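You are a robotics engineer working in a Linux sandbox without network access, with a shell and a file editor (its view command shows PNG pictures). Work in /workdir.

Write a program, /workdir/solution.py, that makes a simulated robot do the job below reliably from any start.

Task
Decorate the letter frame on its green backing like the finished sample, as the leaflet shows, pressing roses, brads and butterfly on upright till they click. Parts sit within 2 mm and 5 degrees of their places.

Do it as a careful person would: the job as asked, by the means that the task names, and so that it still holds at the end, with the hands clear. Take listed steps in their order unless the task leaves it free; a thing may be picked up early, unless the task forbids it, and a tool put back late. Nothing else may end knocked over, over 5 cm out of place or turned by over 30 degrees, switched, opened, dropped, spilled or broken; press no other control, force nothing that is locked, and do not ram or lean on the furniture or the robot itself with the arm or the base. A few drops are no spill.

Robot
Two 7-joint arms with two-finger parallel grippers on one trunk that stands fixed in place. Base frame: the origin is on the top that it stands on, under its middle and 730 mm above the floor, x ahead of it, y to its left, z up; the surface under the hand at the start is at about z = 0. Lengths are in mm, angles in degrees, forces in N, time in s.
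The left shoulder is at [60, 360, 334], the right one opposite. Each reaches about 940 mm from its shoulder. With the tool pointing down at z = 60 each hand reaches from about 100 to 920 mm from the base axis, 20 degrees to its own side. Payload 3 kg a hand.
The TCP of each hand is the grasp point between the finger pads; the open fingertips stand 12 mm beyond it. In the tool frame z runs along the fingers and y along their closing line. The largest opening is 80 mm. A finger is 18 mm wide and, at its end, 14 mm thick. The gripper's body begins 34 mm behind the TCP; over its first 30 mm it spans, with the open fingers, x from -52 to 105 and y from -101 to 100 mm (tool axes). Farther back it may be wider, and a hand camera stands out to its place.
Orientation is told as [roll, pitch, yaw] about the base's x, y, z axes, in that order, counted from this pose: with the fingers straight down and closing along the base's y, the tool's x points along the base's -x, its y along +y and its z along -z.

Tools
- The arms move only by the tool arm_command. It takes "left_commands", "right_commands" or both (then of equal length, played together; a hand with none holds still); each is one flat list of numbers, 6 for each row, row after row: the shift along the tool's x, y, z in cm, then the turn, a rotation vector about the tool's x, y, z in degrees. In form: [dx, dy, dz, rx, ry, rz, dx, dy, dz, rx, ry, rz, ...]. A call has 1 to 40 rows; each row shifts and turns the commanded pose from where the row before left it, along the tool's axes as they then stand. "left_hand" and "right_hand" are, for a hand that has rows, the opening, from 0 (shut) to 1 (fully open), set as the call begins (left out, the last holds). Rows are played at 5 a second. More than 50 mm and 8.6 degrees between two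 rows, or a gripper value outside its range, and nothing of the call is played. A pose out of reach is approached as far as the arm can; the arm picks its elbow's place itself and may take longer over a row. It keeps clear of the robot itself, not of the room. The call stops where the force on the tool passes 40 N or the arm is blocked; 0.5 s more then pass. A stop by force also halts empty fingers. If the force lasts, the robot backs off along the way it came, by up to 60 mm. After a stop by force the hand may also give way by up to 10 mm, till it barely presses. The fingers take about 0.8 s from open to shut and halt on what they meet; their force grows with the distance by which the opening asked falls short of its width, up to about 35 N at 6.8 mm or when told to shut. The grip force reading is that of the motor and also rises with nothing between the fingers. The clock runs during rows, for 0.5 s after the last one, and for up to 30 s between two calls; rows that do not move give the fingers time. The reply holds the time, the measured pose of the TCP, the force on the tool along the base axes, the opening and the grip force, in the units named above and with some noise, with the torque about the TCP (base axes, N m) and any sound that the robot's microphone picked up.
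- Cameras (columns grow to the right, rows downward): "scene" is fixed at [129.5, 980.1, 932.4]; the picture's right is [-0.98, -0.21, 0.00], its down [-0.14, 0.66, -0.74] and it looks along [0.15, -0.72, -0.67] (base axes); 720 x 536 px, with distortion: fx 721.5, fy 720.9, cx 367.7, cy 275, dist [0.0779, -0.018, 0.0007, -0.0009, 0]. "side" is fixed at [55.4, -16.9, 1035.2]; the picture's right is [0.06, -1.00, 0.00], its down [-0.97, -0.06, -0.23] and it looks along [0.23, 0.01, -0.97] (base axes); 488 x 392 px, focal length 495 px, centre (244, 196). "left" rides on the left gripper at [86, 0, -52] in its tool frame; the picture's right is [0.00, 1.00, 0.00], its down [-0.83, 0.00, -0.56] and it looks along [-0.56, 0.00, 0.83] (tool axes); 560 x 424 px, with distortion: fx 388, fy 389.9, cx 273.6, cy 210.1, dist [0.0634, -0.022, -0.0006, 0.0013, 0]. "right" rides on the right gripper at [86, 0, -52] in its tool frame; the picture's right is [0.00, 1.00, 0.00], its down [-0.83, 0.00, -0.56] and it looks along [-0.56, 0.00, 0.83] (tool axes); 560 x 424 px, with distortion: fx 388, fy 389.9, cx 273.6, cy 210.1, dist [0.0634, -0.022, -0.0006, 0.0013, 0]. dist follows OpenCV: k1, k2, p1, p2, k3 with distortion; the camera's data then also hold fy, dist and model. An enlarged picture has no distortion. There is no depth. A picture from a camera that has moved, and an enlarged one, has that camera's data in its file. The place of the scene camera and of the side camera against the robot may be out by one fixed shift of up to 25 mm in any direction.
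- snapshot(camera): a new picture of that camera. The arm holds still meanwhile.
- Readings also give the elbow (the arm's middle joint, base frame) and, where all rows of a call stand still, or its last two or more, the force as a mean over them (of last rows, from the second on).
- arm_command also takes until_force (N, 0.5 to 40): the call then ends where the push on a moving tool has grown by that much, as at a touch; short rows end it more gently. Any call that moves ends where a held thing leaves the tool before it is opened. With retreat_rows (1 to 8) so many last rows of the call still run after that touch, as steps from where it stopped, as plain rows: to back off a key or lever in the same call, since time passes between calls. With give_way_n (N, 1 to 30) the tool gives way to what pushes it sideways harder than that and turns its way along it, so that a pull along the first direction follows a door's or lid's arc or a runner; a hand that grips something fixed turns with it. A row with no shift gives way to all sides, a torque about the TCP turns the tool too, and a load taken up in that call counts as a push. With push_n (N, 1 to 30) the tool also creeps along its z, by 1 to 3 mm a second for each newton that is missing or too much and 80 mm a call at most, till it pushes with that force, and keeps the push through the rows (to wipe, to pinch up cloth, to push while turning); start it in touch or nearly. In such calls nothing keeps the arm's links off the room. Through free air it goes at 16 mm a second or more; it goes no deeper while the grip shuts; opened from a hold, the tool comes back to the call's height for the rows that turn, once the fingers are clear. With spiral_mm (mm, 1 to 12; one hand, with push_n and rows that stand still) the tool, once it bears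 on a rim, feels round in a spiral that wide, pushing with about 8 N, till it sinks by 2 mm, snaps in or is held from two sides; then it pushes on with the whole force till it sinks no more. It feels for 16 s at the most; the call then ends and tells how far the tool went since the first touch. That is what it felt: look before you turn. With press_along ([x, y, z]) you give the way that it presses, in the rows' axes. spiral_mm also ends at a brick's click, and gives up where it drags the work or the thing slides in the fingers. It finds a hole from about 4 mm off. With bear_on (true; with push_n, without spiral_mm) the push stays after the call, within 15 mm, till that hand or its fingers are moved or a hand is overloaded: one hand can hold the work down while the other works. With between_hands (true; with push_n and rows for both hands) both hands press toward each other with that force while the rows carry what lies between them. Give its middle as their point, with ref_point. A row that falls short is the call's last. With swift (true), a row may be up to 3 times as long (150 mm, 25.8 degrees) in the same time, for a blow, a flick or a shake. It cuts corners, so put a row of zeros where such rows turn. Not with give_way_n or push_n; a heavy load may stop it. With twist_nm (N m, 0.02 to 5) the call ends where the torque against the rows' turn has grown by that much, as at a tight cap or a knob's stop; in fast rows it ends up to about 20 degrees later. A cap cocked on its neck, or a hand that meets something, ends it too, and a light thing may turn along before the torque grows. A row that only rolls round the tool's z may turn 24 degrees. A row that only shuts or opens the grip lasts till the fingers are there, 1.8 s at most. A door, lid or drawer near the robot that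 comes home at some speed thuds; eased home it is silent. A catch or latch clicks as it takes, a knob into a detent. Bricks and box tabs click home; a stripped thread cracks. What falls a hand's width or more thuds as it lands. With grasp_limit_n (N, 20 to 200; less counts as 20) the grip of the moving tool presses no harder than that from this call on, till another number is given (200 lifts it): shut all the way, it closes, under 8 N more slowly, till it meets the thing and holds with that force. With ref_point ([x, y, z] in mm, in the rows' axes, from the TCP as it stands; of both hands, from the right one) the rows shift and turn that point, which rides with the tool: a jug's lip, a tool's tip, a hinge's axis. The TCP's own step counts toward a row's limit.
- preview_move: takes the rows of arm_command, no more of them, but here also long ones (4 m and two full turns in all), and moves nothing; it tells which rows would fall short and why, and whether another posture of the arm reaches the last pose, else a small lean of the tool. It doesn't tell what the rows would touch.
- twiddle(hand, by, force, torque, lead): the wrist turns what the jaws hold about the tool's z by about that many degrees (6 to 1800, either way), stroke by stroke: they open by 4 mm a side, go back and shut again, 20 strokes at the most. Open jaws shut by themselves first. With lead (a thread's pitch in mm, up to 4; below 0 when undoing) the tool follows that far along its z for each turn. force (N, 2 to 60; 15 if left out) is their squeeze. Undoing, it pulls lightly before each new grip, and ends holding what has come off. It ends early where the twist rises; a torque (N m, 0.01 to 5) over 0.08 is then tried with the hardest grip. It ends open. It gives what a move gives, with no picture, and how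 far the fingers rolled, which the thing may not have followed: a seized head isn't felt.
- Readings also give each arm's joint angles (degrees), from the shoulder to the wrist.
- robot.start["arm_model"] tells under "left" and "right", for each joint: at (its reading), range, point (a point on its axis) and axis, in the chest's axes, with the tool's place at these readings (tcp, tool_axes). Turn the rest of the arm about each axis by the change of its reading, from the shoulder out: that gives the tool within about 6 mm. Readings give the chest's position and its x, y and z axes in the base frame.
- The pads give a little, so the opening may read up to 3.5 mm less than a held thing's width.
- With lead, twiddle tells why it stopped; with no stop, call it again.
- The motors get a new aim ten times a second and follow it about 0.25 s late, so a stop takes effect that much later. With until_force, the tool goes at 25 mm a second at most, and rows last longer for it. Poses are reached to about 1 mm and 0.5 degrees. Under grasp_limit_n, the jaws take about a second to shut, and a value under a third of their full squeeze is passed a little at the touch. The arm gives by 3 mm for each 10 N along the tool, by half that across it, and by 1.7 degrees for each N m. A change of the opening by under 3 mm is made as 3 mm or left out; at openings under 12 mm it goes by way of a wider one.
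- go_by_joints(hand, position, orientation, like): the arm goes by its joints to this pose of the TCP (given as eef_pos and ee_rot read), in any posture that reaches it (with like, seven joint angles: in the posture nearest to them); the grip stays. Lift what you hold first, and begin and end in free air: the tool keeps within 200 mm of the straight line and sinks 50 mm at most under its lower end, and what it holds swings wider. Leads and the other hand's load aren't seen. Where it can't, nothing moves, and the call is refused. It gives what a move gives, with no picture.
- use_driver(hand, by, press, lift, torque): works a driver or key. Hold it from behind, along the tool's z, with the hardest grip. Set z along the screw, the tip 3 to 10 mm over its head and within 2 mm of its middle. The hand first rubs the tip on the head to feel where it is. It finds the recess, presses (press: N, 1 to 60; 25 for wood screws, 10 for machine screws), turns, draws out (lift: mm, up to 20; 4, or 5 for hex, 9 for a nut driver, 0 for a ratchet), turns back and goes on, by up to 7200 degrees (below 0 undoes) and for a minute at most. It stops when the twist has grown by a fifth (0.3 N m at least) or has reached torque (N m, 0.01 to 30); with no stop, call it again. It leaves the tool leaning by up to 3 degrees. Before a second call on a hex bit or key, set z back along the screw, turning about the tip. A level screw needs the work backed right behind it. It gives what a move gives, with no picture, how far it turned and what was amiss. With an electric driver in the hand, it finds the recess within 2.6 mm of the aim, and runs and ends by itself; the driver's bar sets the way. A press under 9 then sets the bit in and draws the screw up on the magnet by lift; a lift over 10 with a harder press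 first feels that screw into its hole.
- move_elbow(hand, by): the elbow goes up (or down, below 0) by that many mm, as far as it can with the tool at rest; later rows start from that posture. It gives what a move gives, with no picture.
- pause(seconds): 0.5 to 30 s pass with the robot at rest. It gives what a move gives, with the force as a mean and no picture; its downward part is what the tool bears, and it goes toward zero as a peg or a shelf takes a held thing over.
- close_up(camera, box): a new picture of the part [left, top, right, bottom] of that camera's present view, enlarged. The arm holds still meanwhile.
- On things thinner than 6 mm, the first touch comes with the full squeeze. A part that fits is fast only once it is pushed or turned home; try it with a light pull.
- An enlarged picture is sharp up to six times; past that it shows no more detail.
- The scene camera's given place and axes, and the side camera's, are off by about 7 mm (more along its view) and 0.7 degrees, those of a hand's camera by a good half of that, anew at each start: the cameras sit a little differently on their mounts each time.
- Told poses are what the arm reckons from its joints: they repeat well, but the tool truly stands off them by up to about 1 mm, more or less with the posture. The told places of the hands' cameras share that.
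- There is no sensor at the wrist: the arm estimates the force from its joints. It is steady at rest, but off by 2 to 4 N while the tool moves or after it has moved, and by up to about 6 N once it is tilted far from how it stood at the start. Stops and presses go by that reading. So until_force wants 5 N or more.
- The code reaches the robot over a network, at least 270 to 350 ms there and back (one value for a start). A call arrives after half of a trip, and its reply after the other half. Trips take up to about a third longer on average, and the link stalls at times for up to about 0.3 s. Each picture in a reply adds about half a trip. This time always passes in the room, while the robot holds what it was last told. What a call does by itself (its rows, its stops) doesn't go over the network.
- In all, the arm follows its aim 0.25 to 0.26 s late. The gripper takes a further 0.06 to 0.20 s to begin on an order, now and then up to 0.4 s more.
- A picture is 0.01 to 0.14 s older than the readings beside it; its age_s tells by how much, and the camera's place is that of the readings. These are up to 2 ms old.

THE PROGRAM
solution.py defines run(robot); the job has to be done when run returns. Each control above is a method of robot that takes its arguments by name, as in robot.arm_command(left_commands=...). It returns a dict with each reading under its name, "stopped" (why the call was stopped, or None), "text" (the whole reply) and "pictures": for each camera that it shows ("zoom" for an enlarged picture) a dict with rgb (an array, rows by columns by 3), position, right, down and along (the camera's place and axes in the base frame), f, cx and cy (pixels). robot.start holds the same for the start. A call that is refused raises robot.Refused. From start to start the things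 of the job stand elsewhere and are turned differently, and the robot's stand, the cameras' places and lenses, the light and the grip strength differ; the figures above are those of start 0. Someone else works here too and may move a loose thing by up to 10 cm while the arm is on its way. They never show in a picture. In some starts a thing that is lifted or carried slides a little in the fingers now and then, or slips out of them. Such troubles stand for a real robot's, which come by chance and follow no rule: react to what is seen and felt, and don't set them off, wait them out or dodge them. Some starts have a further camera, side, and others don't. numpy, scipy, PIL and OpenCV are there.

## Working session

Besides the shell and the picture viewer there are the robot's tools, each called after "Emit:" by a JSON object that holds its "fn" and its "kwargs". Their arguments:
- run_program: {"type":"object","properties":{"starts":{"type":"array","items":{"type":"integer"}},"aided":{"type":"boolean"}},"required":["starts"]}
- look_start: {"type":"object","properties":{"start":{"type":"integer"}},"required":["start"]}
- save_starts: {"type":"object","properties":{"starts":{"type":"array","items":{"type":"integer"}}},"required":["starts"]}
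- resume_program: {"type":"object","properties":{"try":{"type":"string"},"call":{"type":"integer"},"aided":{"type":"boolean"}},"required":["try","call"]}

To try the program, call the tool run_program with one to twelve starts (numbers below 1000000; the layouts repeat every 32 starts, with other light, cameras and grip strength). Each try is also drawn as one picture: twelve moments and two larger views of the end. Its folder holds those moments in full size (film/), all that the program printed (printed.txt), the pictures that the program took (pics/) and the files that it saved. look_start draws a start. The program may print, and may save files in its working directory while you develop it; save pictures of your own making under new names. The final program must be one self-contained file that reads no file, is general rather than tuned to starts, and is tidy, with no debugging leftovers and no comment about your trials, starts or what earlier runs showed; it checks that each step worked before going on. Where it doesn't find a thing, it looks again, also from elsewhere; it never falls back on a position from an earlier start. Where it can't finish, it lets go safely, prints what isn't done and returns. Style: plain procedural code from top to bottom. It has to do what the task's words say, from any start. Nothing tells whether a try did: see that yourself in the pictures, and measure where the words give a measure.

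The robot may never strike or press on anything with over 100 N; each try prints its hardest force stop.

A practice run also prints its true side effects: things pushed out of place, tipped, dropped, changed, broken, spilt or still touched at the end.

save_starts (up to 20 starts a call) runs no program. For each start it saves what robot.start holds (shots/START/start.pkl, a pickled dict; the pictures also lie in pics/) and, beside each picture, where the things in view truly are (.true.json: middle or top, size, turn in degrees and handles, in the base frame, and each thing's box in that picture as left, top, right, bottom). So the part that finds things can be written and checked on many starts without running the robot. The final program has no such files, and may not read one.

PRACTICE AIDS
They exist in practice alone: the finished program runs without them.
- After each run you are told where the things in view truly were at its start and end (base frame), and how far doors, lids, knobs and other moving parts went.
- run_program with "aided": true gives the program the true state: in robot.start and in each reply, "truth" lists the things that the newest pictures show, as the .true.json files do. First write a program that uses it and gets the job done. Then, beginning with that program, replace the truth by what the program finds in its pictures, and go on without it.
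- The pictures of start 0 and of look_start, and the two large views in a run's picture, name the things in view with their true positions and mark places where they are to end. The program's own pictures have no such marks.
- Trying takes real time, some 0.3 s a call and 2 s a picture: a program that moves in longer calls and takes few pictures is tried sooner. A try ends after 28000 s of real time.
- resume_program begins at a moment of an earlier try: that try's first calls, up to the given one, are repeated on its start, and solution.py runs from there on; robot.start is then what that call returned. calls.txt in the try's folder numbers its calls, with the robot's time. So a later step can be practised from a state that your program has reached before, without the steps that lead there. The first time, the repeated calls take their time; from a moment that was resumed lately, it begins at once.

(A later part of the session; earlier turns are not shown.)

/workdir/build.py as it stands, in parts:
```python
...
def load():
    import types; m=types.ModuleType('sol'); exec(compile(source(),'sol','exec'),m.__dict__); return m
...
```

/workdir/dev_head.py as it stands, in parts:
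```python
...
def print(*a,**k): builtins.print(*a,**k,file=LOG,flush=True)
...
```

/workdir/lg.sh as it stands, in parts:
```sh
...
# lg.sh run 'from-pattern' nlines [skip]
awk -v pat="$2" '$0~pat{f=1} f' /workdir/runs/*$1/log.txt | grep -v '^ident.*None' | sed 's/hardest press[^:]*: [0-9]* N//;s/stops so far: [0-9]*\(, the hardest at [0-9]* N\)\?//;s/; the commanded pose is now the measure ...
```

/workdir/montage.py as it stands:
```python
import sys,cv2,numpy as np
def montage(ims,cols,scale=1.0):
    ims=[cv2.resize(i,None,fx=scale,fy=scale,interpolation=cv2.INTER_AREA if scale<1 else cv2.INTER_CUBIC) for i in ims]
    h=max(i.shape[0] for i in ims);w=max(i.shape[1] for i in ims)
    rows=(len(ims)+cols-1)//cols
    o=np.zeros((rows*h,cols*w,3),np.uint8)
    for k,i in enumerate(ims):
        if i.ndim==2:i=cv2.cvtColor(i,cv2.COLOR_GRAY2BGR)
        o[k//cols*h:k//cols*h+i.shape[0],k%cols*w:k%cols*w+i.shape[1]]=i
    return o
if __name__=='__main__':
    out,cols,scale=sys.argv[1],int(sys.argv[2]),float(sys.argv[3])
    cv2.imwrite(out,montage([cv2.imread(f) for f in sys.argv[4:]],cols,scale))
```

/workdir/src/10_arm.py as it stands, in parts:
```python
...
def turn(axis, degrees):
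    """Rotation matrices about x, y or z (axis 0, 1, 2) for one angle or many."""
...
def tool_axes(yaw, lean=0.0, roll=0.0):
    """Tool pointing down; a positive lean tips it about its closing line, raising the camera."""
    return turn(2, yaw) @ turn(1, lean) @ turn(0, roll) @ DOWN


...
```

```bash
cd /workdir && grep '^LOOSE' runs/030_start71/log.txt | cut -c1-1200; grep '^LOOSE' runs/030_start49/log.txt | tail -1| cut -c1-1200; sed -n 62,135p runs/030_start71/log.txt | grep -v '^ident.*None' | cut -c1-200
```

```text
LOOSE 6 [('frame', '[365.0,452.0,7.0]', 1, 694), ('butterfly', '[177.0,449.0,-0.0]', 3, 69), ('steel brad', '[204.0,293.0,6.0]', 0, 37), ('pearl', '[213.0,346.0,6.0]', 0, 33), ('teal rose', '[180.0,82.0,6.0]', 1, 90), ('steel brad', '[212.0,188.0,6.0]', 11, 45)]
LOOSE 18 [('frame', '[365.0,452.0,7.0]', 1, 694), ('butterfly', '[177.0,449.0,-0.0]', 3, 69), ('steel brad', '[204.0,293.0,6.0]', 0, 37), ('pearl', '[213.0,346.0,6.0]', 0, 33), ('teal rose', '[180.0,82.0,6.0]', 1, 90), ('steel brad', '[212.0,188.0,6.0]', 11, 45), ('steel brad', '[522.0,-72.0,10.0]', 97, 13), ('cream rose', '[213.0,-169.0,6.0]', 2, 120), ('pink rose', '[160.0,-273.0,0.0]', 1, 113), ('letter', '[415.0,-70.0,6.0]', 1, 208), ('curled swirl', '[435.0,-147.0,6.0]', 1, 124), ('collar', '[291.0,-79.0,6.0]', 2, 165), ('collar', '[310.0,-202.0,7.0]', 2, 164), ('long swirl', '[393.0,-244.0,6.0]', 4, 115), ('brass brad', '[185.0,-23.0,6.0]', 0, 47), ('teal rose', '[183.0,23.0,6.0]', 1, 92), ('teal rose', '[165.0,-97.0,7.0]', 62, 34), ('pearl', '[510.0,77.0,15.0]', 167, 52)]
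LOOSE 19 [('frame', '[355.0,270.0,7.0]', 1, 699), ('brass brad', '[200.0,236.0,6.0]', 2, 48), ('steel brad', '[160.0,202.0,0.0]', 1, 42), ('steel brad', '[203.0,318.0,0.0]', 17, 28), ('butterfly', '[185.0,24.0,6.0]', 8, 97), ('pearl', '[452.0,93.0,6.0]', 1, 33), ('pearl', '[360.0,70.0,6.0]', 2, 30), ('collar', '[161.0,-133.0,0.0]', 5, 106), ('cream rose', '[309.0,-177.0,6.0]', 2, 36), ('teal rose', '[178.0,-304.0,6.0]', 1, 91), ('teal rose', '[221.0,-184.0,6.0]', 2, 90), ('curled swirl', '[435.0,-296.0,6.0]', 1, 122), ('pink rose', '[208.0,-396.0,6.0]', 2, 115), ('teal rose', '[349.0,-334.0,6.0]', 3, 96), ('letter', '[414.0,-219.0,6.0]', 1, 195), ('collar', '[289.0,-268.0,6.0]', 2, 165), ('long swirl', '[421.0,-383.0,6.0]', 2, 116), ('cream rose', '[552.0,-200.0,5.0]', 39, 32), ('steel brad', '[529.0,-177.0,9.0]', 94, 15)]
ident 39 11 [518.0,71.0,0.0] pearl [510.2,76.9,15.3] yaw 56.7 tilt 166.9 m52 s0.95 o0.01
LOOSE 18 [('frame', '[365.0,452.0,7.0]', 1, 694), ('butterfly', '[177.0,449.0,-0.0]', 3, 69), ('steel brad', '[204.0,293.0,6.0]', 0, 37), ('pearl', '[213.0,346.0,6.0]', 0, 33), ('teal rose', '[180.0,8
plan frame left [409.0,520.1,19.6] yaw -33 lean 0 w 42 cost 2.1 direct
  [77] t117.7 go_ r [341.5,-359.1,608.0] [0.1,0.2,0.2] F[0.2,1.7,-0.1] o80.0/0.1 [-0,-42,0,115,0,107,-0]  
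  [78] t119.6 go_ l [473.8,442.9,378.5] [-0.6,0.2,-17.1] F[-0.4,0.7,0.3] o80.0/0.0 [-11,-24,-0,136,0,68,-29]  
  [79] t121.5 go_ l [422.2,512.8,150.1] [-0.6,-0.2,-32.9] F[-0.1,-1.4,0.7] o80.0/0.1 [-23,-6,-0,157,1,29,-57]  
  [80] t122.5 arm l [422.3,512.9,149.9] [-0.6,-0.1,-32.9] F[-0.1,-1.4,0.6] o80.0/0.2   
plan frame left [409.5,519.7,18.6] yaw -33 lean -1 w 42 cost -3.9 direct
  [82] t124.8 arm l [408.9,519.7,63.3] [0.0,-0.7,-32.9] F[-0.7,0.5,1.1] o51.0/0.1  {'left_hand': 0.64} 
measure [42, 43] frame [365.6,451.6,4.8] yaw -32.9 tilt 0.4 s0.82 moved [0.02,0.02,-0.12] [0.0,0.1,-0.0]
plan frame left [409.6,519.7,18.4] yaw -33 lean 0 w 42 cost -9.9 direct
  [84] t128.9 arm l [409.8,519.6,18.3] [0.0,-0.7,-32.9] F[0.3,1.0,0.8] o51.0/0.0  {'until_force': 8.0, 'left_hand': 0.64} 
  [85] t131.5 arm l [409.7,519.5,18.3] [0.0,-0.7,-32.9] F[0.2,0.7,0.8] o41.8/21.5  {'grasp_limit_n': 25, 'left_hand': 0.0} 
hold 44 frame shift [0.14,0.02,-0.14] turn [-0.4,0.2,-0.0] s0.85 at [0.5,-81.0,13.4] axis [-0.008,-0.007,-1.0]
  [87] t134.4 arm l [421.3,511.9,144.9] [0.1,-0.7,-32.9] F[-1.9,-1.3,-2.1] o41.8/21.1   
  [88] t136.4 go_ l [432.0,79.4,156.6] [-0.5,-0.5,-89.8] F[-1.2,1.3,-2.0] o41.5/20.5 [9,4,28,144,-2,32,-51]  
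  [89] t137.4 arm l [432.2,80.4,157.1] [-0.3,-0.5,-89.8] F[-0.6,0.8,-1.8] o41.5/20.7   
base [45] backing [350.05,95.11,14.0] -89.94 moved [0.0,0.0,0.0] s0.00
  [91] t139.5 arm l [431.3,95.0,71.5] [-0.3,-0.5,-89.9] F[0.0,1.5,1.0] o41.5/20.3   
base [45, 46] backing [350.05,95.02,14.01] -90.05 moved [-0.0,-0.09,0.01] s0.31
hold 47 frame shift [0.32,0.11,3.96] turn [-0.7,-0.2,0.0] s0.92 at [0.8,-80.8,17.3] axis [-0.004,-0.019,-1.0]
Setback: the frame has slid in the fingers
  [94] t142.2 arm l [431.7,80.4,145.3] [-0.3,-0.5,-89.8] F[-1.8,1.6,-0.2] o41.5/20.5   
  [95] t143.2 arm l [431.6,80.3,145.2] [-0.3,-0.5,-89.8] F[-1.7,1.6,-0.2] o41.5/20.1   
hold 48 frame shift [-0.1,-0.03,0.45] turn [-0.2,0.1,-0.0] s0.90 at [0.7,-80.8,17.8] axis [-0.006,-0.023,-1.0]
  [97] t145.9 go_ l [423.7,145.7,148.5] [-0.6,2.0,-120.5] F[-0.2,0.3,-0.5] o21.8/0.0 [3,-1,28,152,-3,30,-87]  stopped (left hand): the held thing left the tool; the commanded pose is now the measured 
Setback: the frame has slipped out of the fingers
  [98] t147.7 arm l [423.7,145.7,148.5] [-0.6,2.0,-120.1] F[-0.4,1.1,-0.8] o29.8/0.1  {'left_hand': 0.37} 
  [99] t149.7 go_ l [404.8,107.9,338.9] [0.1,34.2,-117.1] F[-3.4,0.0,-0.6] o29.8/0.1 [10,-18,36,135,-23,72,-63]  
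  [100] t150.7 arm l [404.7,107.6,339.1] [0.0,34.2,-117.2] F[-3.1,0.1,-0.4] o29.8/0.1   
plan frame left [413.9,160.4,30.0] yaw -122 lean -3 w 42 cost 1.3 direct
  [102] t153.6 go_ l [403.7,152.5,161.0] [1.7,-2.6,-122.2] F[-1.6,2.4,0.8] o29.8/0.0 [14,-7,18,157,10,28,-99]  
  [103] t154.6 arm l [403.7,152.1,161.1] [1.7,-2.5,-122.2] F[-1.7,2.5,0.7] o29.8/0.1   
plan frame left [413.4,160.5,29.6] yaw -122 lean -3 w 42 cost -3.7 direct
  [105] t156.9 arm l [412.1,162.8,73.8] [2.3,-3.2,-121.8] F[-1.1,0.2,0.3] o50.8/0.1  {'left_hand': 0.64} 
measure [50, 51] frame [344.7,202.3,12.4] yaw -122.1 tilt 3.7 s0.79 moved [-0.03,-0.14,-0.57] [0.1,0.2,-0.1]
plan frame left [413.4,160.3,28.6] yaw -122 lean -3 w 42 cost -9.7 direct
  [107] t161.1 arm l [413.5,159.8,32.9] [1.8,-3.2,-122.2] F[-1.0,-1.2,1.2] o50.8/0.3  {'until_force': 8.0, 'left_hand': 0.64} stopped in row 12 (left hand): the force on the tool changed by as much as
  [108] t162.5 arm l [413.6,160.1,32.6] [2.2,-3.2,-122.4] F[-0.5,-1.0,0.6] o50.8/0.1  {'until_force': 8.0, 'left_hand': 0.64} stopped in row 2 (left hand): the force on the tool changed by as much as 
Setback: the fingers did not get down to the frame
  [109] t164.1 arm l [413.6,160.1,32.6] [2.2,-3.2,-122.4] F[-0.6,-1.1,0.1] o58.8/0.2  {'left_hand': 0.73} 
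  [110] t166.3 arm l [403.4,152.2,145.5] [2.2,-3.2,-122.4] F[-1.3,-0.1,0.1] o58.8/0.0   
plan frame right [413.4,160.3,28.6] yaw 58 lean 3 w 42 cost 2.0 direct
  [111] t168.6 go_ l [470.2,231.8,374.0] [-0.1,-1.5,-63.1] F[-0.5,-0.6,-0.1] o58.8/0.0 [5,-23,10,136,6,66,-50]  
  [112] t170.7 go_ l [340.9,360.2,608.7] [-0.1,-0.4,0.2] F[-0.3,0.4,0.8] o58.8/0.1 [0,-42,0,115,0,107,0]  
  [113] t172.6 go_ r [448.4,-136.3,522.2] [-6.6,1.2,30.6] F[-1.0,-0.8,1.0] o80.0/0.1 [20,-19,10,110,-3,89,-1]  
  [114] t175.7 go_ r [419.6,178.5,158.5] [-1.9,3.3,57.7] F[-1.1,0.4,0.3] o80.0/0.0 [39,32,20,101,-16,53,9]  
  [115] t176.7 arm r [419.6,178.5,158.2] [-1.9,3.3,57.7] F[-1.1,0.4,0.3] o80.0/0.0   
plan frame right [413.9,161.2,29.0] yaw 58 lean 3 w 42 cost -4.0 direct
  [117] t179.1 arm r [412.6,162.7,74.4] [-1.9,2.7,57.7] F[0.6,2.2,1.5] o51.0/0.0  {'right_hand': 0.64} 
measure [52, 53] frame [345.5,203.6,12.4] yaw -122.3 tilt 3.2 s0.88 moved [-0.03,0.04,-0.23] [0.0,0.1,0.0]
plan frame right [413.9,161.3,28.6] yaw 58 lean 3 w 42 cost -10.0 direct
  [119] t183.2 arm r [413.6,161.6,32.3] [-2.2,2.6,57.7] F[-2.7,0.5,6.8] o50.8/0.1  {'until_force': 8.0, 'right_hand': 0.64} 
Setback: the fingers did not get down to the frame
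  [120] t185.2 arm r [413.5,161.6,32.3] [-2.3,2.7,57.7] F[-1.1,-0.5,0.8] o59.0/0.2  {'right_hand': 0.73} 
  [121] t187.4 arm r [418.6,178.3,144.1] [-2.3,2.7,57.6] F[0.7,1.6,0.2] o59.0/0.1   
plan frame right [280.3,245.4,23.3] yaw 58 lean 3 w 50 cost 1.2 direct
  [122] t189.1 go_ r [285.6,262.9,153.0] [-1.9,2.5,57.6] F[0.8,-0.5,-1.5] o59.0/0.0 [55,34,18,98,-14,53,21]  
  [123] t190.1 arm r [286.1,262.8,153.2] [-1.9,2.5,57.6] F[0.8,-0.5,-1.5] o59.0/0.0   
plan frame right [280.3,245.2,24.2] yaw 58 lean 3 w 50 cost -3.8 direct
  [125] t192.4 arm r [279.5,246.5,69.3] [-1.6,2.9,58.1] F[0.8,-1.0,2.2] o59.0/0.1  {'right_hand': 0.74} 
measure [54, 55] frame [345.4,203.6,12.8] yaw -122.1 tilt 3.3 s0.90 moved [-0.07,-0.03,0.12] [-0.2,0.0,-0.0]
plan frame right [280.2,245.2,24.2] yaw 58 lean 3 w 50 cost -9.8 direct
  [127] t196.6 arm r [279.7,244.9,24.5] [-1.6,2.9,58.1] F[0.8,0.7,0.4] o59.0/0.1  {'until_force': 8.0, 'right_hand': 0.74} 
  [128] t199.2 arm r [279.8,244.9,24.6] [-1.5,2.9,58.1] F[0.8,1.0,0.9] o49.7/21.6  {'grasp_limit_n': 25, 'right_hand': 0.0} 
hold 56 frame shift [0.1,0.04,0.06] turn [-0.1,-0.1,-0.0] s0.92 at [-0.1,-77.0,13.8] axis [0.002,0.0,-1.0]
  [130] t202.1 arm r [286.8,260.1,144.5] [-1.4,2.9,58.1] F[-0.7,-0.9,-1.5] o49.7/21.6   
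  [131] t204.1 go_ r [272.3,109.4,157.8] [-0.1,0.3,90.3] F[-0.7,-0.7,-0.9] o49.7/21.7 [28,13,36,134,-13,37,-15]  
  [132] t205.1 arm r [272.3,109.7,157.8] [-0.1,0.3,90.2] F[-0.7,-0.5,-0.7] o49.7/20.7   
base [57] backing [350.05,95.11,14.0] -89.94 moved [0.0,0.0,0.0] s0.00
  [134] t207.1 arm r [272.7,94.9,73.4] [-0.1,0.3,90.2] F[-1.5,0.8,1.1] o49.7/21.0   
base [57, 58] backing [350.05,95.2,14.01] -90.3 moved [0.0,0.09,0.01] s0.21
```

```bash
cd /workdir && sed -n 283,326p runs/030_start96/log.txt | grep -v '^ident.*None' | sed 's/hardest press[^:]*: [0-9]* N//;s/stops so far: [0-9]*\(, the hardest at [0-9]* N\)\?//;s/; the commanded pose is now the measured one//;s/\.0\([],]\)/\1/g;s/  */ /g' | cut -c1-190; echo; for s in 96 88 101 70 82 77 71 49; do grep -E '^inspect collar' runs/030_start$s/log.txt | cut -c1-150; done
```

```text
 [256] t434.6 arm l [361.9,-283.5,149.7] [0.5,1.7,-109.5] F[0,1.5,2.3] o80.1/0.1 {'left_hand': 1.0} 
ident 98 1 [366,-266,6] collar [367.1,-266,6.5] yaw 51.2 tilt 0.9 m165 s0.93 o0.04
plan collar left [369.5,-266.7,20.6] yaw -109 lean -1 w 48.9 cost -3.9 direct
 [258] t436.9 arm l [369.6,-266.2,65.9] [0.3,-0.8,-109.5] F[-0.1,2.5,1.3] o58.8/0.1 {'left_hand': 0.72} 
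measure [98, 99] collar [366.8,-266.5,5.1] yaw 51.1 tilt 1.6 s0.84 moved [-0.29,-0.45,-1.5] [-0.6,0.5,-0.1]
settle collar [366.9,-266.1,5.5] yaw 51.2 tilt 0.0
plan collar left [369.3,-267,19.5] yaw -109 lean 0 w 48.9 cost -9.9 direct
 [260] t441.1 arm l [369.3,-266.7,19.4] [0,-0.3,-109.5] F[-1,2.5,3.3] o58.8/0.1 {'until_force': 8, 'left_hand': 0.72} 
 [261] t443.6 arm l [369.3,-266.7,19.4] [0,-0.3,-109.5] F[-1.1,2.5,3.3] o47.9/0.7 {'grasp_limit_n': 25, 'left_hand': 0.6} 
 [262] t444.6 arm l [369.3,-266.7,19.4] [0,-0.3,-109.5] F[-1.1,2.5,3.5] o47.9/1.3 
hold 100 collar shift [0.59,-0.09,0.14] turn [-0.1,-0.6,-0.1] s0.79 at [0.4,-2.6,14] axis [0.005,-0.002,-1]
 [264] t447.6 arm l [364.4,-280.4,145.8] [0,-0.4,-109.5] F[0,2.3,1.1] o47.9/0.6 
 [265] t449.9 go_ l [404.6,-71.5,165.8] [0,0.3,-34.6] F[-0.8,2,1.5] o47.9/0.7 [36,15,15,126,-6,40,21] 
 [266] t451.0 arm l [404.4,-71.9,165.5] [0.1,0.4,-34.8] F[-0.8,2,1.4] o47.9/0.6 
base [101] frame [349.91,-4.98,14.02] -89.75 moved [0.25,0.11,0.3] s0.84
 [268] t453.2 arm l [391.6,-63.4,80.9] [-0.1,0.2,-34.4] F[0,-0.1,0.7] o47.9/0.8 
base [101, 102] frame [349.93,-4.83,13.79] -89.77 moved [0.02,0.15,-0.22] s0.80
hold 103 collar shift [0.17,0.01,0.05] turn [-0.1,-0,-0.1] s0.76 at [0.5,-2.6,14] axis [0.005,-0.004,-1]
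goal [392.2,-62.9,35.9]
 [271] t458.1 arm l [392.1,-62.9,35.4] [-0.1,0.2,-34.4] F[-1.1,1.1,1.8] o47.6/0.1 {'until_force': 8.0} 
 [272] t459.8 arm l [392.2,-62.9,35.5] [-0.1,0.2,-34.4] F[-1,1.1,1.9] o53.8/0.0 {'left_hand': 0.67} 
 [273] t461.8 arm l [392.4,-62.8,85.8] [-0.1,0.2,-34.4] F[-1.1,0.9,3.5] o53.8/0.1 
 [275] t464.0 arm l [404.3,-71.5,145.1] [-0.1,0.2,-34.4] F[-0.6,1.8,1] o53.8/0.0 
measure [104, 105] collar [389.5,-63.8,21.8] yaw 126.4 tilt 5.5 s0.26 moved [-0.61,0.92,0.43] [-4.9,2.8,-0.2]
inspect collar [390.1,-64.6,21.4] yaw 125.3 tilt 1.9 s0.22 [0.2,1.3,0.9] 
Setback: the collar does not sit on its pegs
 [277] t466.5 arm l [404.2,-71.5,144.8] [-0.1,0.2,-34.4] F[-0.4,2,1.1] o61.6/0.1 {'left_hand': 0.77} 
plan collar left [390.3,-66.7,35.6] yaw 1 lean 1 w 48.9 cost 1.3 direct
 [278] t468.5 go_ l [405.8,-63.2,165.8] [-1.5,0.5,1] F[0.1,1.4,0.4] o61.6/0.1 [24,15,27,128,-9,38,57] 
 [279] t469.5 arm l [405.8,-63.2,165.6] [-1.5,0.6,0.8] F[0.1,1.2,0.4] o61.6/0.1 
 [280] t471.5 arm l [405.8,-63.2,165.6] [-1.5,0.6,0.8] F[0.1,1.3,0.3] o79.8/0.1 {'left_hand': 1.0} 
ident 106 1 [390,-64,22] collar [393.3,-68.2,22.6] yaw 45.1 tilt 29.3 m33 s0.43 o0.06
ident 106 11 [390,-64,22] collar [393.3,-68.2,22.6] yaw 45.1 tilt 29.3 m33 s0.43 o0.06
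plan collar left [387.7,-71.4,35.4] yaw -154 lean 28 w 48.9 cost 18.7 STAGE
 [282] t476.4 go_ l [368.4,-88.7,148.9] [7.2,11.4,-76.6] F[-1.1,2.5,-0.1] o79.8/0.0 [28,22,31,121,-27,53,-0] 
 [283] t478.8 go_ l [361.4,-113,152.9] [-11.7,26.9,-153.7] F[-0.7,1.9,2.3] o79.8/0.0 [32,28,36,113,-46,68,-57] 
 [284] t479.8 arm l [361.4,-112.9,152.9] [-11.6,26.9,-153.5] F[-0.5,1.9,2.3] o79.8/0.1 
 [285] t481.7 arm l [361.4,-112.9,152.8] [-11.6,26.9,-153.5] F[-0.6,1.8,2.3] o79.8/0.1 {'left_hand': 1.0} 
Setback: the collar is not where it was seen
 [287] t487.3 go_ l [340.5,360.3,608.4] [0,-0.1,0.3] F[0.2,2.6,2.1] o79.8/0.0 [0,-42,-0,115,-0,107,0] 
 [288] t489.0 go_ r [382.1,-197.4,566.8] [-7.4,5.7,21.9] F[1.1,1.3,0.9] o49.6/0.0 [15,-28,11,111,-2,103,2] 
 [289] t491.2 go_ r [425.5,-42.1,338] [-0.2,34.2,38.8] F[1.4,2.3,-1] o49.6/0.1 [26,11,16,101,-1,102,4] 

inspect collar [390.1,-64.6,21.4] yaw 125.3 tilt 1.9 s0.22 [0.2,1.3,0.9] 
inspect collar [391.2,-64.9,20.7] yaw 126.6 tilt 2.0 s0.22 [1.0,1.8,0.4] 
inspect collar [389.4,-63.7,22.9] yaw -18.2 tilt 1.0 s0.20 [0.8,1.5,0.2] 
inspect collar [392.1,-64.9,19.2] yaw -18.8 tilt 3.0 s0.24 [1.7,3.9,0.7] 
inspect collar [390.8,-63.8,21.7] yaw 126.0 tilt 0.7 s0.83 [0.3,0.4,0.1] 
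inspect collar [324.7,55.4,21.1] yaw 54.4 tilt 1.4 s0.78 [0.4,0.8,0.3] 
inspect collar [390.4,-64.1,21.6] yaw 53.9 tilt 1.0 s0.76 [0.9,0.6,0.3] 
inspect collar [324.5,55.3,21.4] yaw 49.3 tilt 1.2 s0.82 [0.9,0.8,4.7] 
inspect collar [324.9,56.1,22.3] yaw 55.0 tilt 1.3 s0.26 [0.5,1.1,1.3] 
inspect collar [324.2,55.7,20.3] yaw -162.3 tilt 1.5 s0.75 [0.7,1.9,0.5] 
inspect collar [391.2,-64.9,21.7] yaw -18.3 tilt 0.7 s0.81 [0.3,0.6,0.3] 
inspect collar [326.2,54.0,28.7] yaw -15.3 tilt 21.4 s0.52 [1.2,15.3,2.7] 
inspect collar [390.4,-165.6,21.9] yaw 54.8 tilt 0.5 s0.85 [0.3,0.3,0.6] 
inspect collar [324.1,-45.9,22.0] yaw 54.4 tilt 0.8 s0.85 [0.5,0.8,0.2] 
inspect collar [389.8,-66.0,21.8] yaw 54.6 tilt 0.7 s0.78 [1.3,0.4,0.3] 
inspect collar [323.8,53.3,21.3] yaw 54.3 tilt 1.3 s0.79 [1.0,1.0,0.1] 
inspect collar [391.3,-114.1,20.8] yaw -20.9 tilt 1.1 s0.75 [0.9,1.4,3.2] 
inspect collar [323.7,5.7,22.2] yaw -161.6 tilt 0.3 s0.83 [0.3,1.0,0.2] 
inspect collar [390.4,34.9,21.7] yaw -17.6 tilt 0.7 s0.80 [0.9,0.4,0.2] 
inspect collar [322.6,153.4,21.2] yaw -16.9 tilt 1.4 s0.78 [0.9,1.2,1.0] 
inspect collar [390.5,-115.8,21.4] yaw 54.7 tilt 0.9 s0.80 [0.8,0.9,0.4] 
inspect collar [323.6,4.3,21.9] yaw -161.2 tilt 0.8 s0.80 [0.4,0.8,0.4] 
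```

```bash
cd /workdir && python3 montage.py v/a.png 4 1.6 $(ls runs/030_start96/tiles/10[3456]_*.png | head -8); cat vw.py | head -40; cat src/45_fitting.py
```

```text
import build,pickle,cv2,glob,numpy as np,sys
from montage import montage
S=build.load(); globals().update({k:v for k,v in S.__dict__.items() if not k.startswith('__')})
np.set_printoptions(suppress=True,linewidth=170,precision=2)
_C={}
def rundir(r): return sorted(glob.glob(f'/workdir/runs/*{r}'))[-1]
def raws(r):
    if r not in _C:
        f=open(rundir(r)+'/views.pkl','rb'); L={}
        while True:
            try: d=pickle.load(f); L[d['n']]=d
            except EOFError: break
        _C[r]=L
    return _C[r]
def V(r,n):
    d=raws(r)[n]; A=CAMERA_AXES@d['tool'][1].T
    v=view_of(dict(rgb=cv2.imdecode(d['png'],1),f=d['f'],cx=d['centre'][0],cy=d['centre'][1],right=A[0],down=A[1],along=A[2]),d['fix'],d['cast'],d['tool'][0],d['opening']); v.n=n; v.hand=d['hand']; return v
def pic(v,parts=(),text=None):
    im=np.ascontiguousarray(v.rgb[...,::-1]).copy()
    for g in parts:
        px,n,d=expected_edges(v,SHAPES[g.kind],g.p,g.R)
        for q,r in zip(px,d): cv2.circle(im,tuple(np.round(np.clip(q,-999,999)*8).astype(int).tolist()),7,(255,255,0) if r else (255,0,0),-1,cv2.LINE_AA,3)
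    cv2.putText(im,str(v.n if text is None else text),(4,20),0,.7,(255,255,255),2); return im
def desc(p): return f'{p.kind} {p.p.round(1)} yaw {heading(p.R[:,0]):.1f} tilt {tilt_of(p.R):.1f}'+(f' m{p.merit:.0f} s{p.share:.2f} o{p.off:.2f}' if hasattr(p,'share') else '')
def P(kind,p,yaw=0,R=None): return SimpleNamespace(kind=kind,p=np.array(p,float),R=turn(2,yaw) if R is None else R)
if __name__=='__main__':
    r=sys.argv[1]; ns=[int(a) for a in sys.argv[2:]]
    cv2.imwrite('v/a.png',montage([pic(V(r,n)) for n in ns],min(3,len(ns)),1 if len(ns)<3 else .75))
# ---------------------------------------------------------------- fitting forms to pictures

FINE_STEPS = (0.8, 0.6, 0.6, 0.4, 0.4, 0.3, 0.3)


def paint(canvas, shape, pixels, value=1):
    """Fills a part's picture, given where its points fall."""
    fine = np.int32(np.clip(pixels, -4000, 4000) * 16)
    for span, convex in shape.pieces:
        cv2.fillPoly(canvas, [cv2.convexHull(fine[span]) if convex else fine[span]], value, shift=4)
    return canvas


def expected_edges(view, shape, p, R, detail=260):
    """The edges that a part shows in a picture: pixels, normals and depths. A large board shows only its top's lines."""
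    facing = unit(view.position - p) @ R[:, 2]
    lines = carried(shape.top if facing > 0.3 else shape.under if facing < -0.15 else shape.top[:0], p, R)
    if shape.radius > 100:
        marks, across, scale = traced(view, carried(shape.top, p, R))
        return marks, across, view.f / scale
    points = shape.cloud @ R.T + p
    pixels = project(view, points)
    zoom = (detail - 6) / np.ptp(pixels, axis=0).max()
    corner = pixels.min(0) - 3 / zoom
    canvas = paint(np.zeros((detail, detail), np.uint8), shape, (pixels - corner) * zoom)
    contour = max(cv2.findContours(canvas, cv2.RETR_EXTERNAL, cv2.CHAIN_APPROX_NONE)[0], key=len)[:, 0] / zoom + corner
    near = contour[(np.arange(0, len(contour), 2 + detail // 60)[:, None] + np.arange(-3, 4)) % len(contour)]
    rim, normals = near[:, 2:5].mean(1), unit(near[:, 4:].sum(1) - near[:, :3].sum(1))[:, ::-1] * [-1, 1]
    nearest = ((pixels * pixels).sum(1) - 2 * rim @ pixels.T).argmin(1)
    marks, across, _ = traced(view, lines)
    depths = (np.r_[points[nearest], lines[:, :3]] - view.position) @ view.axes[2]
    return np.r_[rim, marks], np.r_[normals, across], np.maximum(depths, 1)


def edge_worth(view, steepness):
    return steepness ** 2 / (steepness ** 2 + view.grain ** 2)


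def nearby_edges(view, pixels, normals, scale, spread):
    """The offset in mm from each expected point to the edges near it, and how well one of them suits (0 to 1)."""
    offsets = np.linspace(-2.6, 2.6, 15 + 2 * int(6 * spread)) * spread
    profile = edge_profiles(view, pixels, normals, scale, offsets)
    before, here, after = profile[:, :-2], profile[:, 1:-1], profile[:, 2:]
    crest = (here > before) & (here >= after)
    places = offsets[1:-1] + crest * (offsets[1] - offsets[0]) * (after - before) / (4 * here - 2 * before - 2 * after + 1e-9)
    weights = crest * edge_worth(view, here) * np.exp(-0.5 * (places / spread) ** 2)
    pull = weights * np.sqrt(here) + 1e-12
    return (pull * places).sum(1) / pull.sum(1), weights.max(1)


def refine(views, shape, p, R, firmness, spreads=(1.5, 1.5, 1, 1, 0.6, 0.6, 0.4, 0.4, 0.3, 0.3)):
    """Moves a part's pose until its edges lie on those of the pictures; gives the pose and the share of edges found.

    Firmness tells how strongly its middle's x, y, z and its three turns keep to where they began.
    """
    middle = first_middle = p + R @ shape.middle
    first_axes, hold = R, np.diag(np.square(firmness))
    for spread in spreads:
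        stiffness, push, found = hold.copy(), hold @ np.r_[first_middle - middle, twist_of(first_axes @ R.T)], []
        for view in views:
            pixels, normals, depths = expected_edges(view, shape, middle - R @ shape.middle, R)
            scale = view.f / depths
            offsets, worth = nearby_edges(view, pixels, normals, scale, max(spread, 1.2 / scale.mean()))
            seen = in_picture(view, pixels) & ~behind_fingers(view, pixels)
            rays = np.c_[(pixels - view.centre) / view.f, np.ones(len(pixels))]
            across = np.c_[normals, -(normals * rays[:, :2]).sum(1)] @ view.axes
            arms = view.position + depths[:, None] * rays @ view.axes - middle
            slopes = np.c_[across, np.radians(np.cross(arms, across))]
            weighted = slopes.T * seen * worth / (worth + 0.25)
            stiffness, push = stiffness + weighted @ slopes, push + weighted @ offsets
            found.append(worth[seen].sum() / max(seen.sum(), min(0.3 * len(seen), 60)))
        step = np.linalg.solve(stiffness + np.diag([0.3, 0.3, 0.3, 0.003, 0.003, 0.003]), push)
        middle, R = middle + step[:3], twist(step[3:]) @ R
    return middle - R @ shape.middle, R, np.mean(found)
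```

View /workdir/v/a.png

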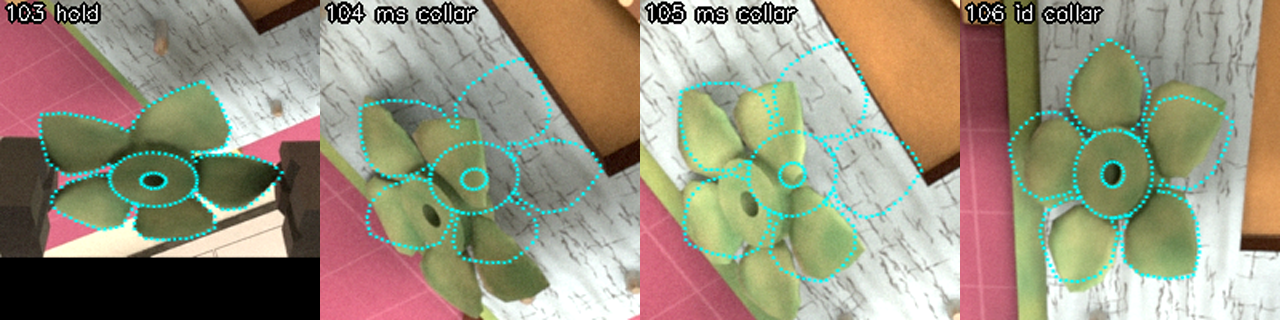

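```bash
cd /workdir && cat > coll.py <<'E'
import sys,re,glob
kind=sys.argv[1]
for d in sys.argv[2:]:
  for f in sorted(glob.glob(f'runs/{d}*/log.txt')):
    L=open(f).read().split('\n')
    for i,l in enumerate(L):
        if l.startswith('inspect '+kind):
            j=i
            while j>0 and not L[j].startswith(('goal','inspect')) or j==i: j-=1
            if not L[j].startswith('goal'): continue
            holds=[x for x in L[max(j-22,0):j] if x.startswith('hold')]
            base=[x for x in L[j-6:j] if x.startswith('base')][-1]
            ms=[x for x in L[max(j-30,0):j] if x.startswith(('settle','measure'))][-1:]
            m=re.search(r'arm (\w) (\S+) (\S+) F(\S+) o(\S+)',L[j+1])
            g=eval(L[j].split()[1]); p=eval(m[2])
            print(f[5:-8],m[1],'yaw',eval(m[3])[2],'err',[round(a-b,1) for a,b in zip(p,g)],m[5],'| holds',' '.join(re.search(r'(\d+) .*shift (\S+)',h).expand(r'\1\2') for h in holds[-2:]),re.search(r'at \S+',holds[-1])[0],'| z',ms and re.search(r',([-\d.]+)\]',ms[0])[1],'|',' '.join(base.split()[-5:-3]),'|',' '.join(l.split()[-3:] if 'clicked' in l else l.split()[-2:]))
E
python3 coll.py collar 030
```

```text
030_start101 r yaw 1.2 err [0.1, 0.2, -0.5] 47.6/1.1 | holds 87[-0.02,0.08,-0.06] 90[0.04,0.05,-0.03] at [0.1,2.6,13.8] | z 5.8 | [351.31,-5.2,13.48] -89.98 | s0.81 [0.3,0.6,0.3]
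030_start101 l yaw -70.7 err [-0.1, 0.0, 0.3] 47.1/0.5 | holds 95[0.91,0.05,0.3] 98[0.14,0.01,0.05] at [1.3,2.6,14.3] | z 7.3 | [351.29,-5.2,13.98] -89.96 | s0.52 [1.2,15.3,2.7]
030_start49 l yaw -34.6 err [-0.1, 0.0, -1.0] 48.1/0.8 | holds 85[-0.13,-0.09,-0.07] 88[0.03,-0.03,-0.0] at [0.2,-2.6,13.6] | z 5.8 | [349.52,-55.41,13.91] -89.77 | s0.80 [0.8,0.9,0.4]
030_start49 l yaw -70.5 err [-0.2, 0.0, -0.4] 48.2/0.5 | holds 94[0.08,-0.06,0.03] 97[0.0,0.03,-0.02] at [0.0,2.7,16.2] | z 0.9 | [349.83,-55.13,13.45] -89.69 | s0.80 [0.4,0.8,0.4]
030_start70 l yaw -34.1 err [-0.3, -0.4, -0.9] 47.2/0.5 | holds 87[-0.1,0.03,-0.1] 90[0.07,0.0,-0.02] at [0.3,-2.5,13.5] | z 5.3 | [350.28,-105.42,13.98] -89.78 | s0.85 [0.3,0.3,0.6]
030_start70 l yaw -70.2 err [0.0, -0.8, 0.1] 47.8/0.7 | holds 99[0.23,0.09,0.05] 102[0.05,0.04,0.0] at [0.2,2.7,13.8] | z 5.9 | [350.25,-105.25,13.6] -89.79 | s0.85 [0.5,0.8,0.2]
030_start71 r yaw 1.5 err [0.4, 0.3, -0.5] 48.2/1.1 | holds 115[0.06,0.12,-0.03] 118[0.05,0.02,-0.01] at [0.1,2.6,13.8] | z 5.8 | [349.33,94.4,13.69] -89.83 | s0.80 [0.9,0.4,0.2]
030_start71 l yaw -106.2 err [-0.5, -0.5, -0.8] 48.2/0.1 | holds 123[0.19,-0.03,0.03] 126[0.11,-0.02,0.01] at [-0.0,-2.6,13.6] | z 5.6 | [349.11,94.32,13.89] -89.89 | s0.78 [0.9,1.2,1.0]
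030_start77 r yaw 1.6 err [-0.5, -0.2, -0.5] 47.3/0.7 | holds 92[0.04,0.02,0.0] 95[0.01,0.08,0.01] at [-0.0,2.6,14.1] | z 5.4 | [350.07,-54.83,13.66] -89.63 | s0.75 [0.9,1.4,3.2]
030_start77 l yaw -70.2 err [0.2, 0.1, -0.2] 48.2/0.8 | holds 100[0.23,0.19,0.04] 103[0.03,0.04,-0.0] at [0.3,2.7,13.7] | z 5.9 | [349.86,-54.38,13.41] -89.74 | s0.83 [0.3,1.0,0.2]
030_start82 l yaw -34.5 err [0.2, -0.5, -0.8] 47.7/0.5 | holds 84[0.31,0.02,0.05] 87[0.12,0.01,0.0] at [-0.1,-2.5,14.2] | z 5.9 | [350.03,-5.13,13.69] -89.69 | s0.78 [1.3,0.4,0.3]
030_start82 l yaw -70.3 err [-0.2, 0.0, -0.3] 47.2/0.8 | holds 92[0.31,0.12,0.07] 95[0.05,-0.0,0.0] at [0.7,2.6,13.6] | z 6.0 | [349.86,-5.54,13.68] -89.87 | s0.79 [1.0,1.0,0.1]
030_start88 r yaw 1.5 err [-0.4, 0.6, 0.8] 48.1/0.5 | holds 103[0.52,0.08,0.13] 106[0.14,0.03,0.03] at [0.9,2.6,14.0] | z 6.1 | [349.73,-5.05,13.46] -89.82 | s0.76 [0.9,0.6,0.3]
030_start88 l yaw -70.9 err [0.5, -0.1, -0.3] 48.3/0.3 | holds 111[0.49,0.18,0.13] 114[0.16,0.06,0.03] at [0.6,2.7,14.1] | z 5.6 | [349.53,-4.5,13.67] -90.04 | s0.82 [0.9,0.8,4.7]
030_start88 l yaw -70.7 err [-0.2, -0.5, -1.1] 47.8/0.3 | holds 119[0.19,0.09,0.06] 122[0.4,0.09,0.16] at [1.5,2.6,14.0] | z 21.7 | [350.18,-4.4,13.73] -90.25 | s0.26 [0.5,1.1,1.3]
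030_start88 r yaw 73.6 err [0.7, 0.6, -0.2] 48.3/0.8 | holds 136[0.56,0.05,0.18] 139[0.13,-0.0,0.04] at [0.2,2.6,14.8] | z 6.3 | [349.61,-4.52,13.56] -89.87 | s0.75 [0.7,1.9,0.5]
030_start96 l yaw -34.4 err [-0.1, 0.0, -0.5] 47.6/0.1 | holds 100[0.59,-0.09,0.14] 103[0.17,0.01,0.05] at [0.5,-2.6,14.0] | z 5.5 | [349.93,-4.83,13.79] -89.77 | s0.22 [0.2,1.3,0.9]
030_start96 l yaw 1.5 err [-0.4, -0.4, -0.8] 47.0/0.0 | holds 172[0.3,0.02,0.04] 175[0.12,0.06,0.02] at [0.3,2.6,13.7] | z 5.6 | [350.1,-4.92,13.56] -89.79 | s0.22 [1.0,1.8,0.4]
030_start96 l yaw -34.7 err [-0.4, -0.4, -1.5] 48.2/0.1 | holds 185[-0.01,-0.07,-0.04] 188[0.03,0.01,-0.02] at [0.6,-2.5,13.9] | z 21.4 | [349.85,-4.49,13.82] -90.0 | s0.20 [0.8,1.5,0.2]
030_start96 r yaw 1.2 err [0.2, -0.2, -0.1] 47.0/0.1 | holds 256[0.11,0.23,0.01] 259[0.07,0.03,0.0] at [0.5,2.6,16.2] | z 7.2 | [350.38,-4.39,13.66] -90.06 | s0.24 [1.7,3.9,0.7]
030_start96 r yaw 1.3 err [-0.4, 0.2, -0.1] 47.0/0.9 | holds 270[0.07,0.06,-0.02] 273[0.05,0.01,-0.02] at [0.3,2.6,13.9] | z 5.9 | [350.85,-4.03,13.8] -90.07 | s0.83 [0.3,0.4,0.1]
030_start96 l yaw -70.5 err [-0.1, 0.6, -0.3] 47.3/0.2 | holds 400[0.15,0.08,-0.02] 403[0.09,0.01,0.01] at [0.0,2.6,13.7] | z 5.3 | [350.52,-4.2,13.37] -89.97 | s0.78 [0.4,0.8,0.3]
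```

```bash
cd /workdir && cat > offs.py <<'E'
import sys,re,glob,numpy as np,build
S=build.load(); np.set_printoptions(suppress=True,precision=2,linewidth=200)
for d in sys.argv[1:]:
  for f in sorted(glob.glob(f'runs/{d}*/log.txt')):
    L=open(f).read().split('\n'); out=[]
    for i,l in enumerate(L):
        if l.startswith('SEAT') and 'OK' in l and not re.match('SEAT (frame|letter|curled|long|collar)',l):
            kind=re.match(r'SEAT (.*?) \[',l)[1]; place=np.array(eval(re.search(r'\[.*?\]',l)[0]))
            ms=[x for x in L[i-6:i] if x.startswith('measure')]; base=[x for x in L[max(i-40,0):i] if x.startswith('base')]
            if not ms or not base: continue
            p=np.array(eval(re.search(kind+r' (\[.*?\])',ms[-1])[1])); m=re.search(r'frame (\S+) (\S+)',base[-1]); q=np.array(eval(m[1]))+S.turn(2,float(m[2]))@place
            hs=[x for x in L[max(i-40,0):i] if x.startswith('hold')]
            a=[x for x in L[i-8:i] if ' arm ' in x][-1]; m=re.search(r'arm (\w) (\S+) (\S+)',a); R=S.tool_axes(eval(m[3])[2])
            sh=sum(np.array(eval(re.search(r'shift (\S+)',h)[1])) for h in hs[-2:])
            out.append(np.r_[(p-q)@R,sh,m[1]=='l'])
    out=np.array(out); print(f[5:-8],len(out))
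    for h in (0,1):
        o=out[out[:,6]==h]
        if len(o): print('  ','rl'[h],len(o),'part-seat (tool axes)',o[:,:3].mean(0),'sd',o[:,:3].std(0),'hold shift',o[:,3:6].mean(0),'sd',o[:,3:6].std(0))
E
python3 offs.py 030; grep -E '^base \[[0-9]+, ' runs/030_start96/log.txt | awk '{print $5,$6}' | tr '\n' ' '; grep CAL runs/030_start96/log.txt
```

```text
030_start101 11
   r 4 part-seat (tool axes) [-0.25 -0.04 -0.13] sd [0.36 0.4  0.9 ] hold shift [-0.05  0.07 -0.02] sd [0.11 0.06 0.03]
   l 7 part-seat (tool axes) [-0.53  0.11 -0.11] sd [0.64 0.14 0.45] hold shift [-0.02  0.09 -0.04] sd [0.21 0.03 0.1 ]
030_start49 5
   r 3 part-seat (tool axes) [ 0.18  0.27 -1.13] sd [0.45 0.34 0.49] hold shift [ 0.46 -0.02  0.12] sd [0.46 0.06 0.17]
   l 2 part-seat (tool axes) [-0.57  0.25  0.81] sd [0.53 0.05 0.05] hold shift [-0.06  0.02 -0.01] sd [0.17 0.02 0.07]
030_start70 11
   r 4 part-seat (tool axes) [ 0.05 -0.12 -0.36] sd [0.24 0.41 0.76] hold shift [-0.07  0.01 -0.07] sd [0.2  0.17 0.06]
   l 7 part-seat (tool axes) [-0.07  0.18 -0.52] sd [0.35 0.21 0.54] hold shift [0.06 0.05 0.3 ] sd [0.12 0.04 0.69]
030_start71 5
   r 4 part-seat (tool axes) [ 0.04  0.26 -0.04] sd [0.55 0.35 0.48] hold shift [0.1  0.02 0.02] sd [0.09 0.05 0.04]
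   l 1 part-seat (tool axes) [-0.86 -0.04  0.38] sd [0. 0. 0.] hold shift [0.25 0.01 0.08] sd [0. 0. 0.]
030_start77 11
   r 6 part-seat (tool axes) [ 0.19 -0.3  -0.34] sd [0.77 0.3  0.93] hold shift [0.09 0.08 0.  ] sd [0.23 0.06 0.13]
   l 5 part-seat (tool axes) [-0.34  0.31 -0.17] sd [0.39 0.14 0.76] hold shift [0.19 0.05 0.06] sd [0.21 0.07 0.11]
030_start82 11
   r 5 part-seat (tool axes) [ 0.07 -0.08 -0.41] sd [0.34 0.58 0.77] hold shift [-0.01  0.06 -0.02] sd [0.13 0.05 0.07]
   l 6 part-seat (tool axes) [-0.16  0.18 -0.26] sd [0.44 0.24 0.29] hold shift [-0.13  0.1  -0.11] sd [0.26 0.02 0.08]
030_start88 11
   r 5 part-seat (tool axes) [-0.41 -0.1   0.04] sd [0.4  0.4  0.52] hold shift [0.18 0.06 0.06] sd [0.22 0.09 0.07]
   l 6 part-seat (tool axes) [-0.08 -0.03 -0.57] sd [0.52 0.29 0.42] hold shift [0.18 0.07 0.04] sd [0.34 0.03 0.14]
030_start96 11
   r 6 part-seat (tool axes) [-0.09 -0.02 -0.25] sd [0.43 0.49 0.66] hold shift [-0.08  0.07 -0.07] sd [0.21 0.07 0.1 ]
   l 5 part-seat (tool axes) [-0.53  0.27 -0.18] sd [0.63 0.25 0.73] hold shift [0.22 0.07 0.06] sd [0.24 0.04 0.07]
[350.08,-5.57,13.9] -89.85 [349.24,-5.59,14.25] -90.19 [349.7,-5.9,13.91] -90.0 [349.7,-5.27,13.75] -89.95 [349.67,-5.09,13.72] -89.96 [349.93,-4.83,13.79] -89.77 [350.1,-4.92,13.56] -89.79 [349.85,-4.49,13.82] -90.0 [350.38,-4.39,13.66] -90.06 [350.85,-4.03,13.8] -90.07 [350.52,-4.2,13.37] -89.97 [350.88,-4.15,13.86] -90.02 [350.89,-3.95,13.6] -90.06 [351.0,-4.21,14.28] -89.91 [351.03,-4.24,13.56] -90.23 [350.96,-4.31,13.28] -90.24 [350.3,-4.06,13.39] -89.93 [351.15,-4.24,13.19] -90.1 [350.97,-3.75,13.08] -90.04 [350.14,-4.46,13.73] -90.21 [350.3,-4.67,13.12] -90.11 CAL left [-1.18  1.29  0.42 -0.27 -0.3  -0.63] [ 0.    0.   -0.05] [ 0.   -0.03] [349.87  -5.12  14.  ]
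CAL right [-3.08 -0.77  5.53 -0.01 -0.02  0.04] [0.44 0.68 0.36] [-0.08  0.04] [349.87  -5.12  14.  ]
```

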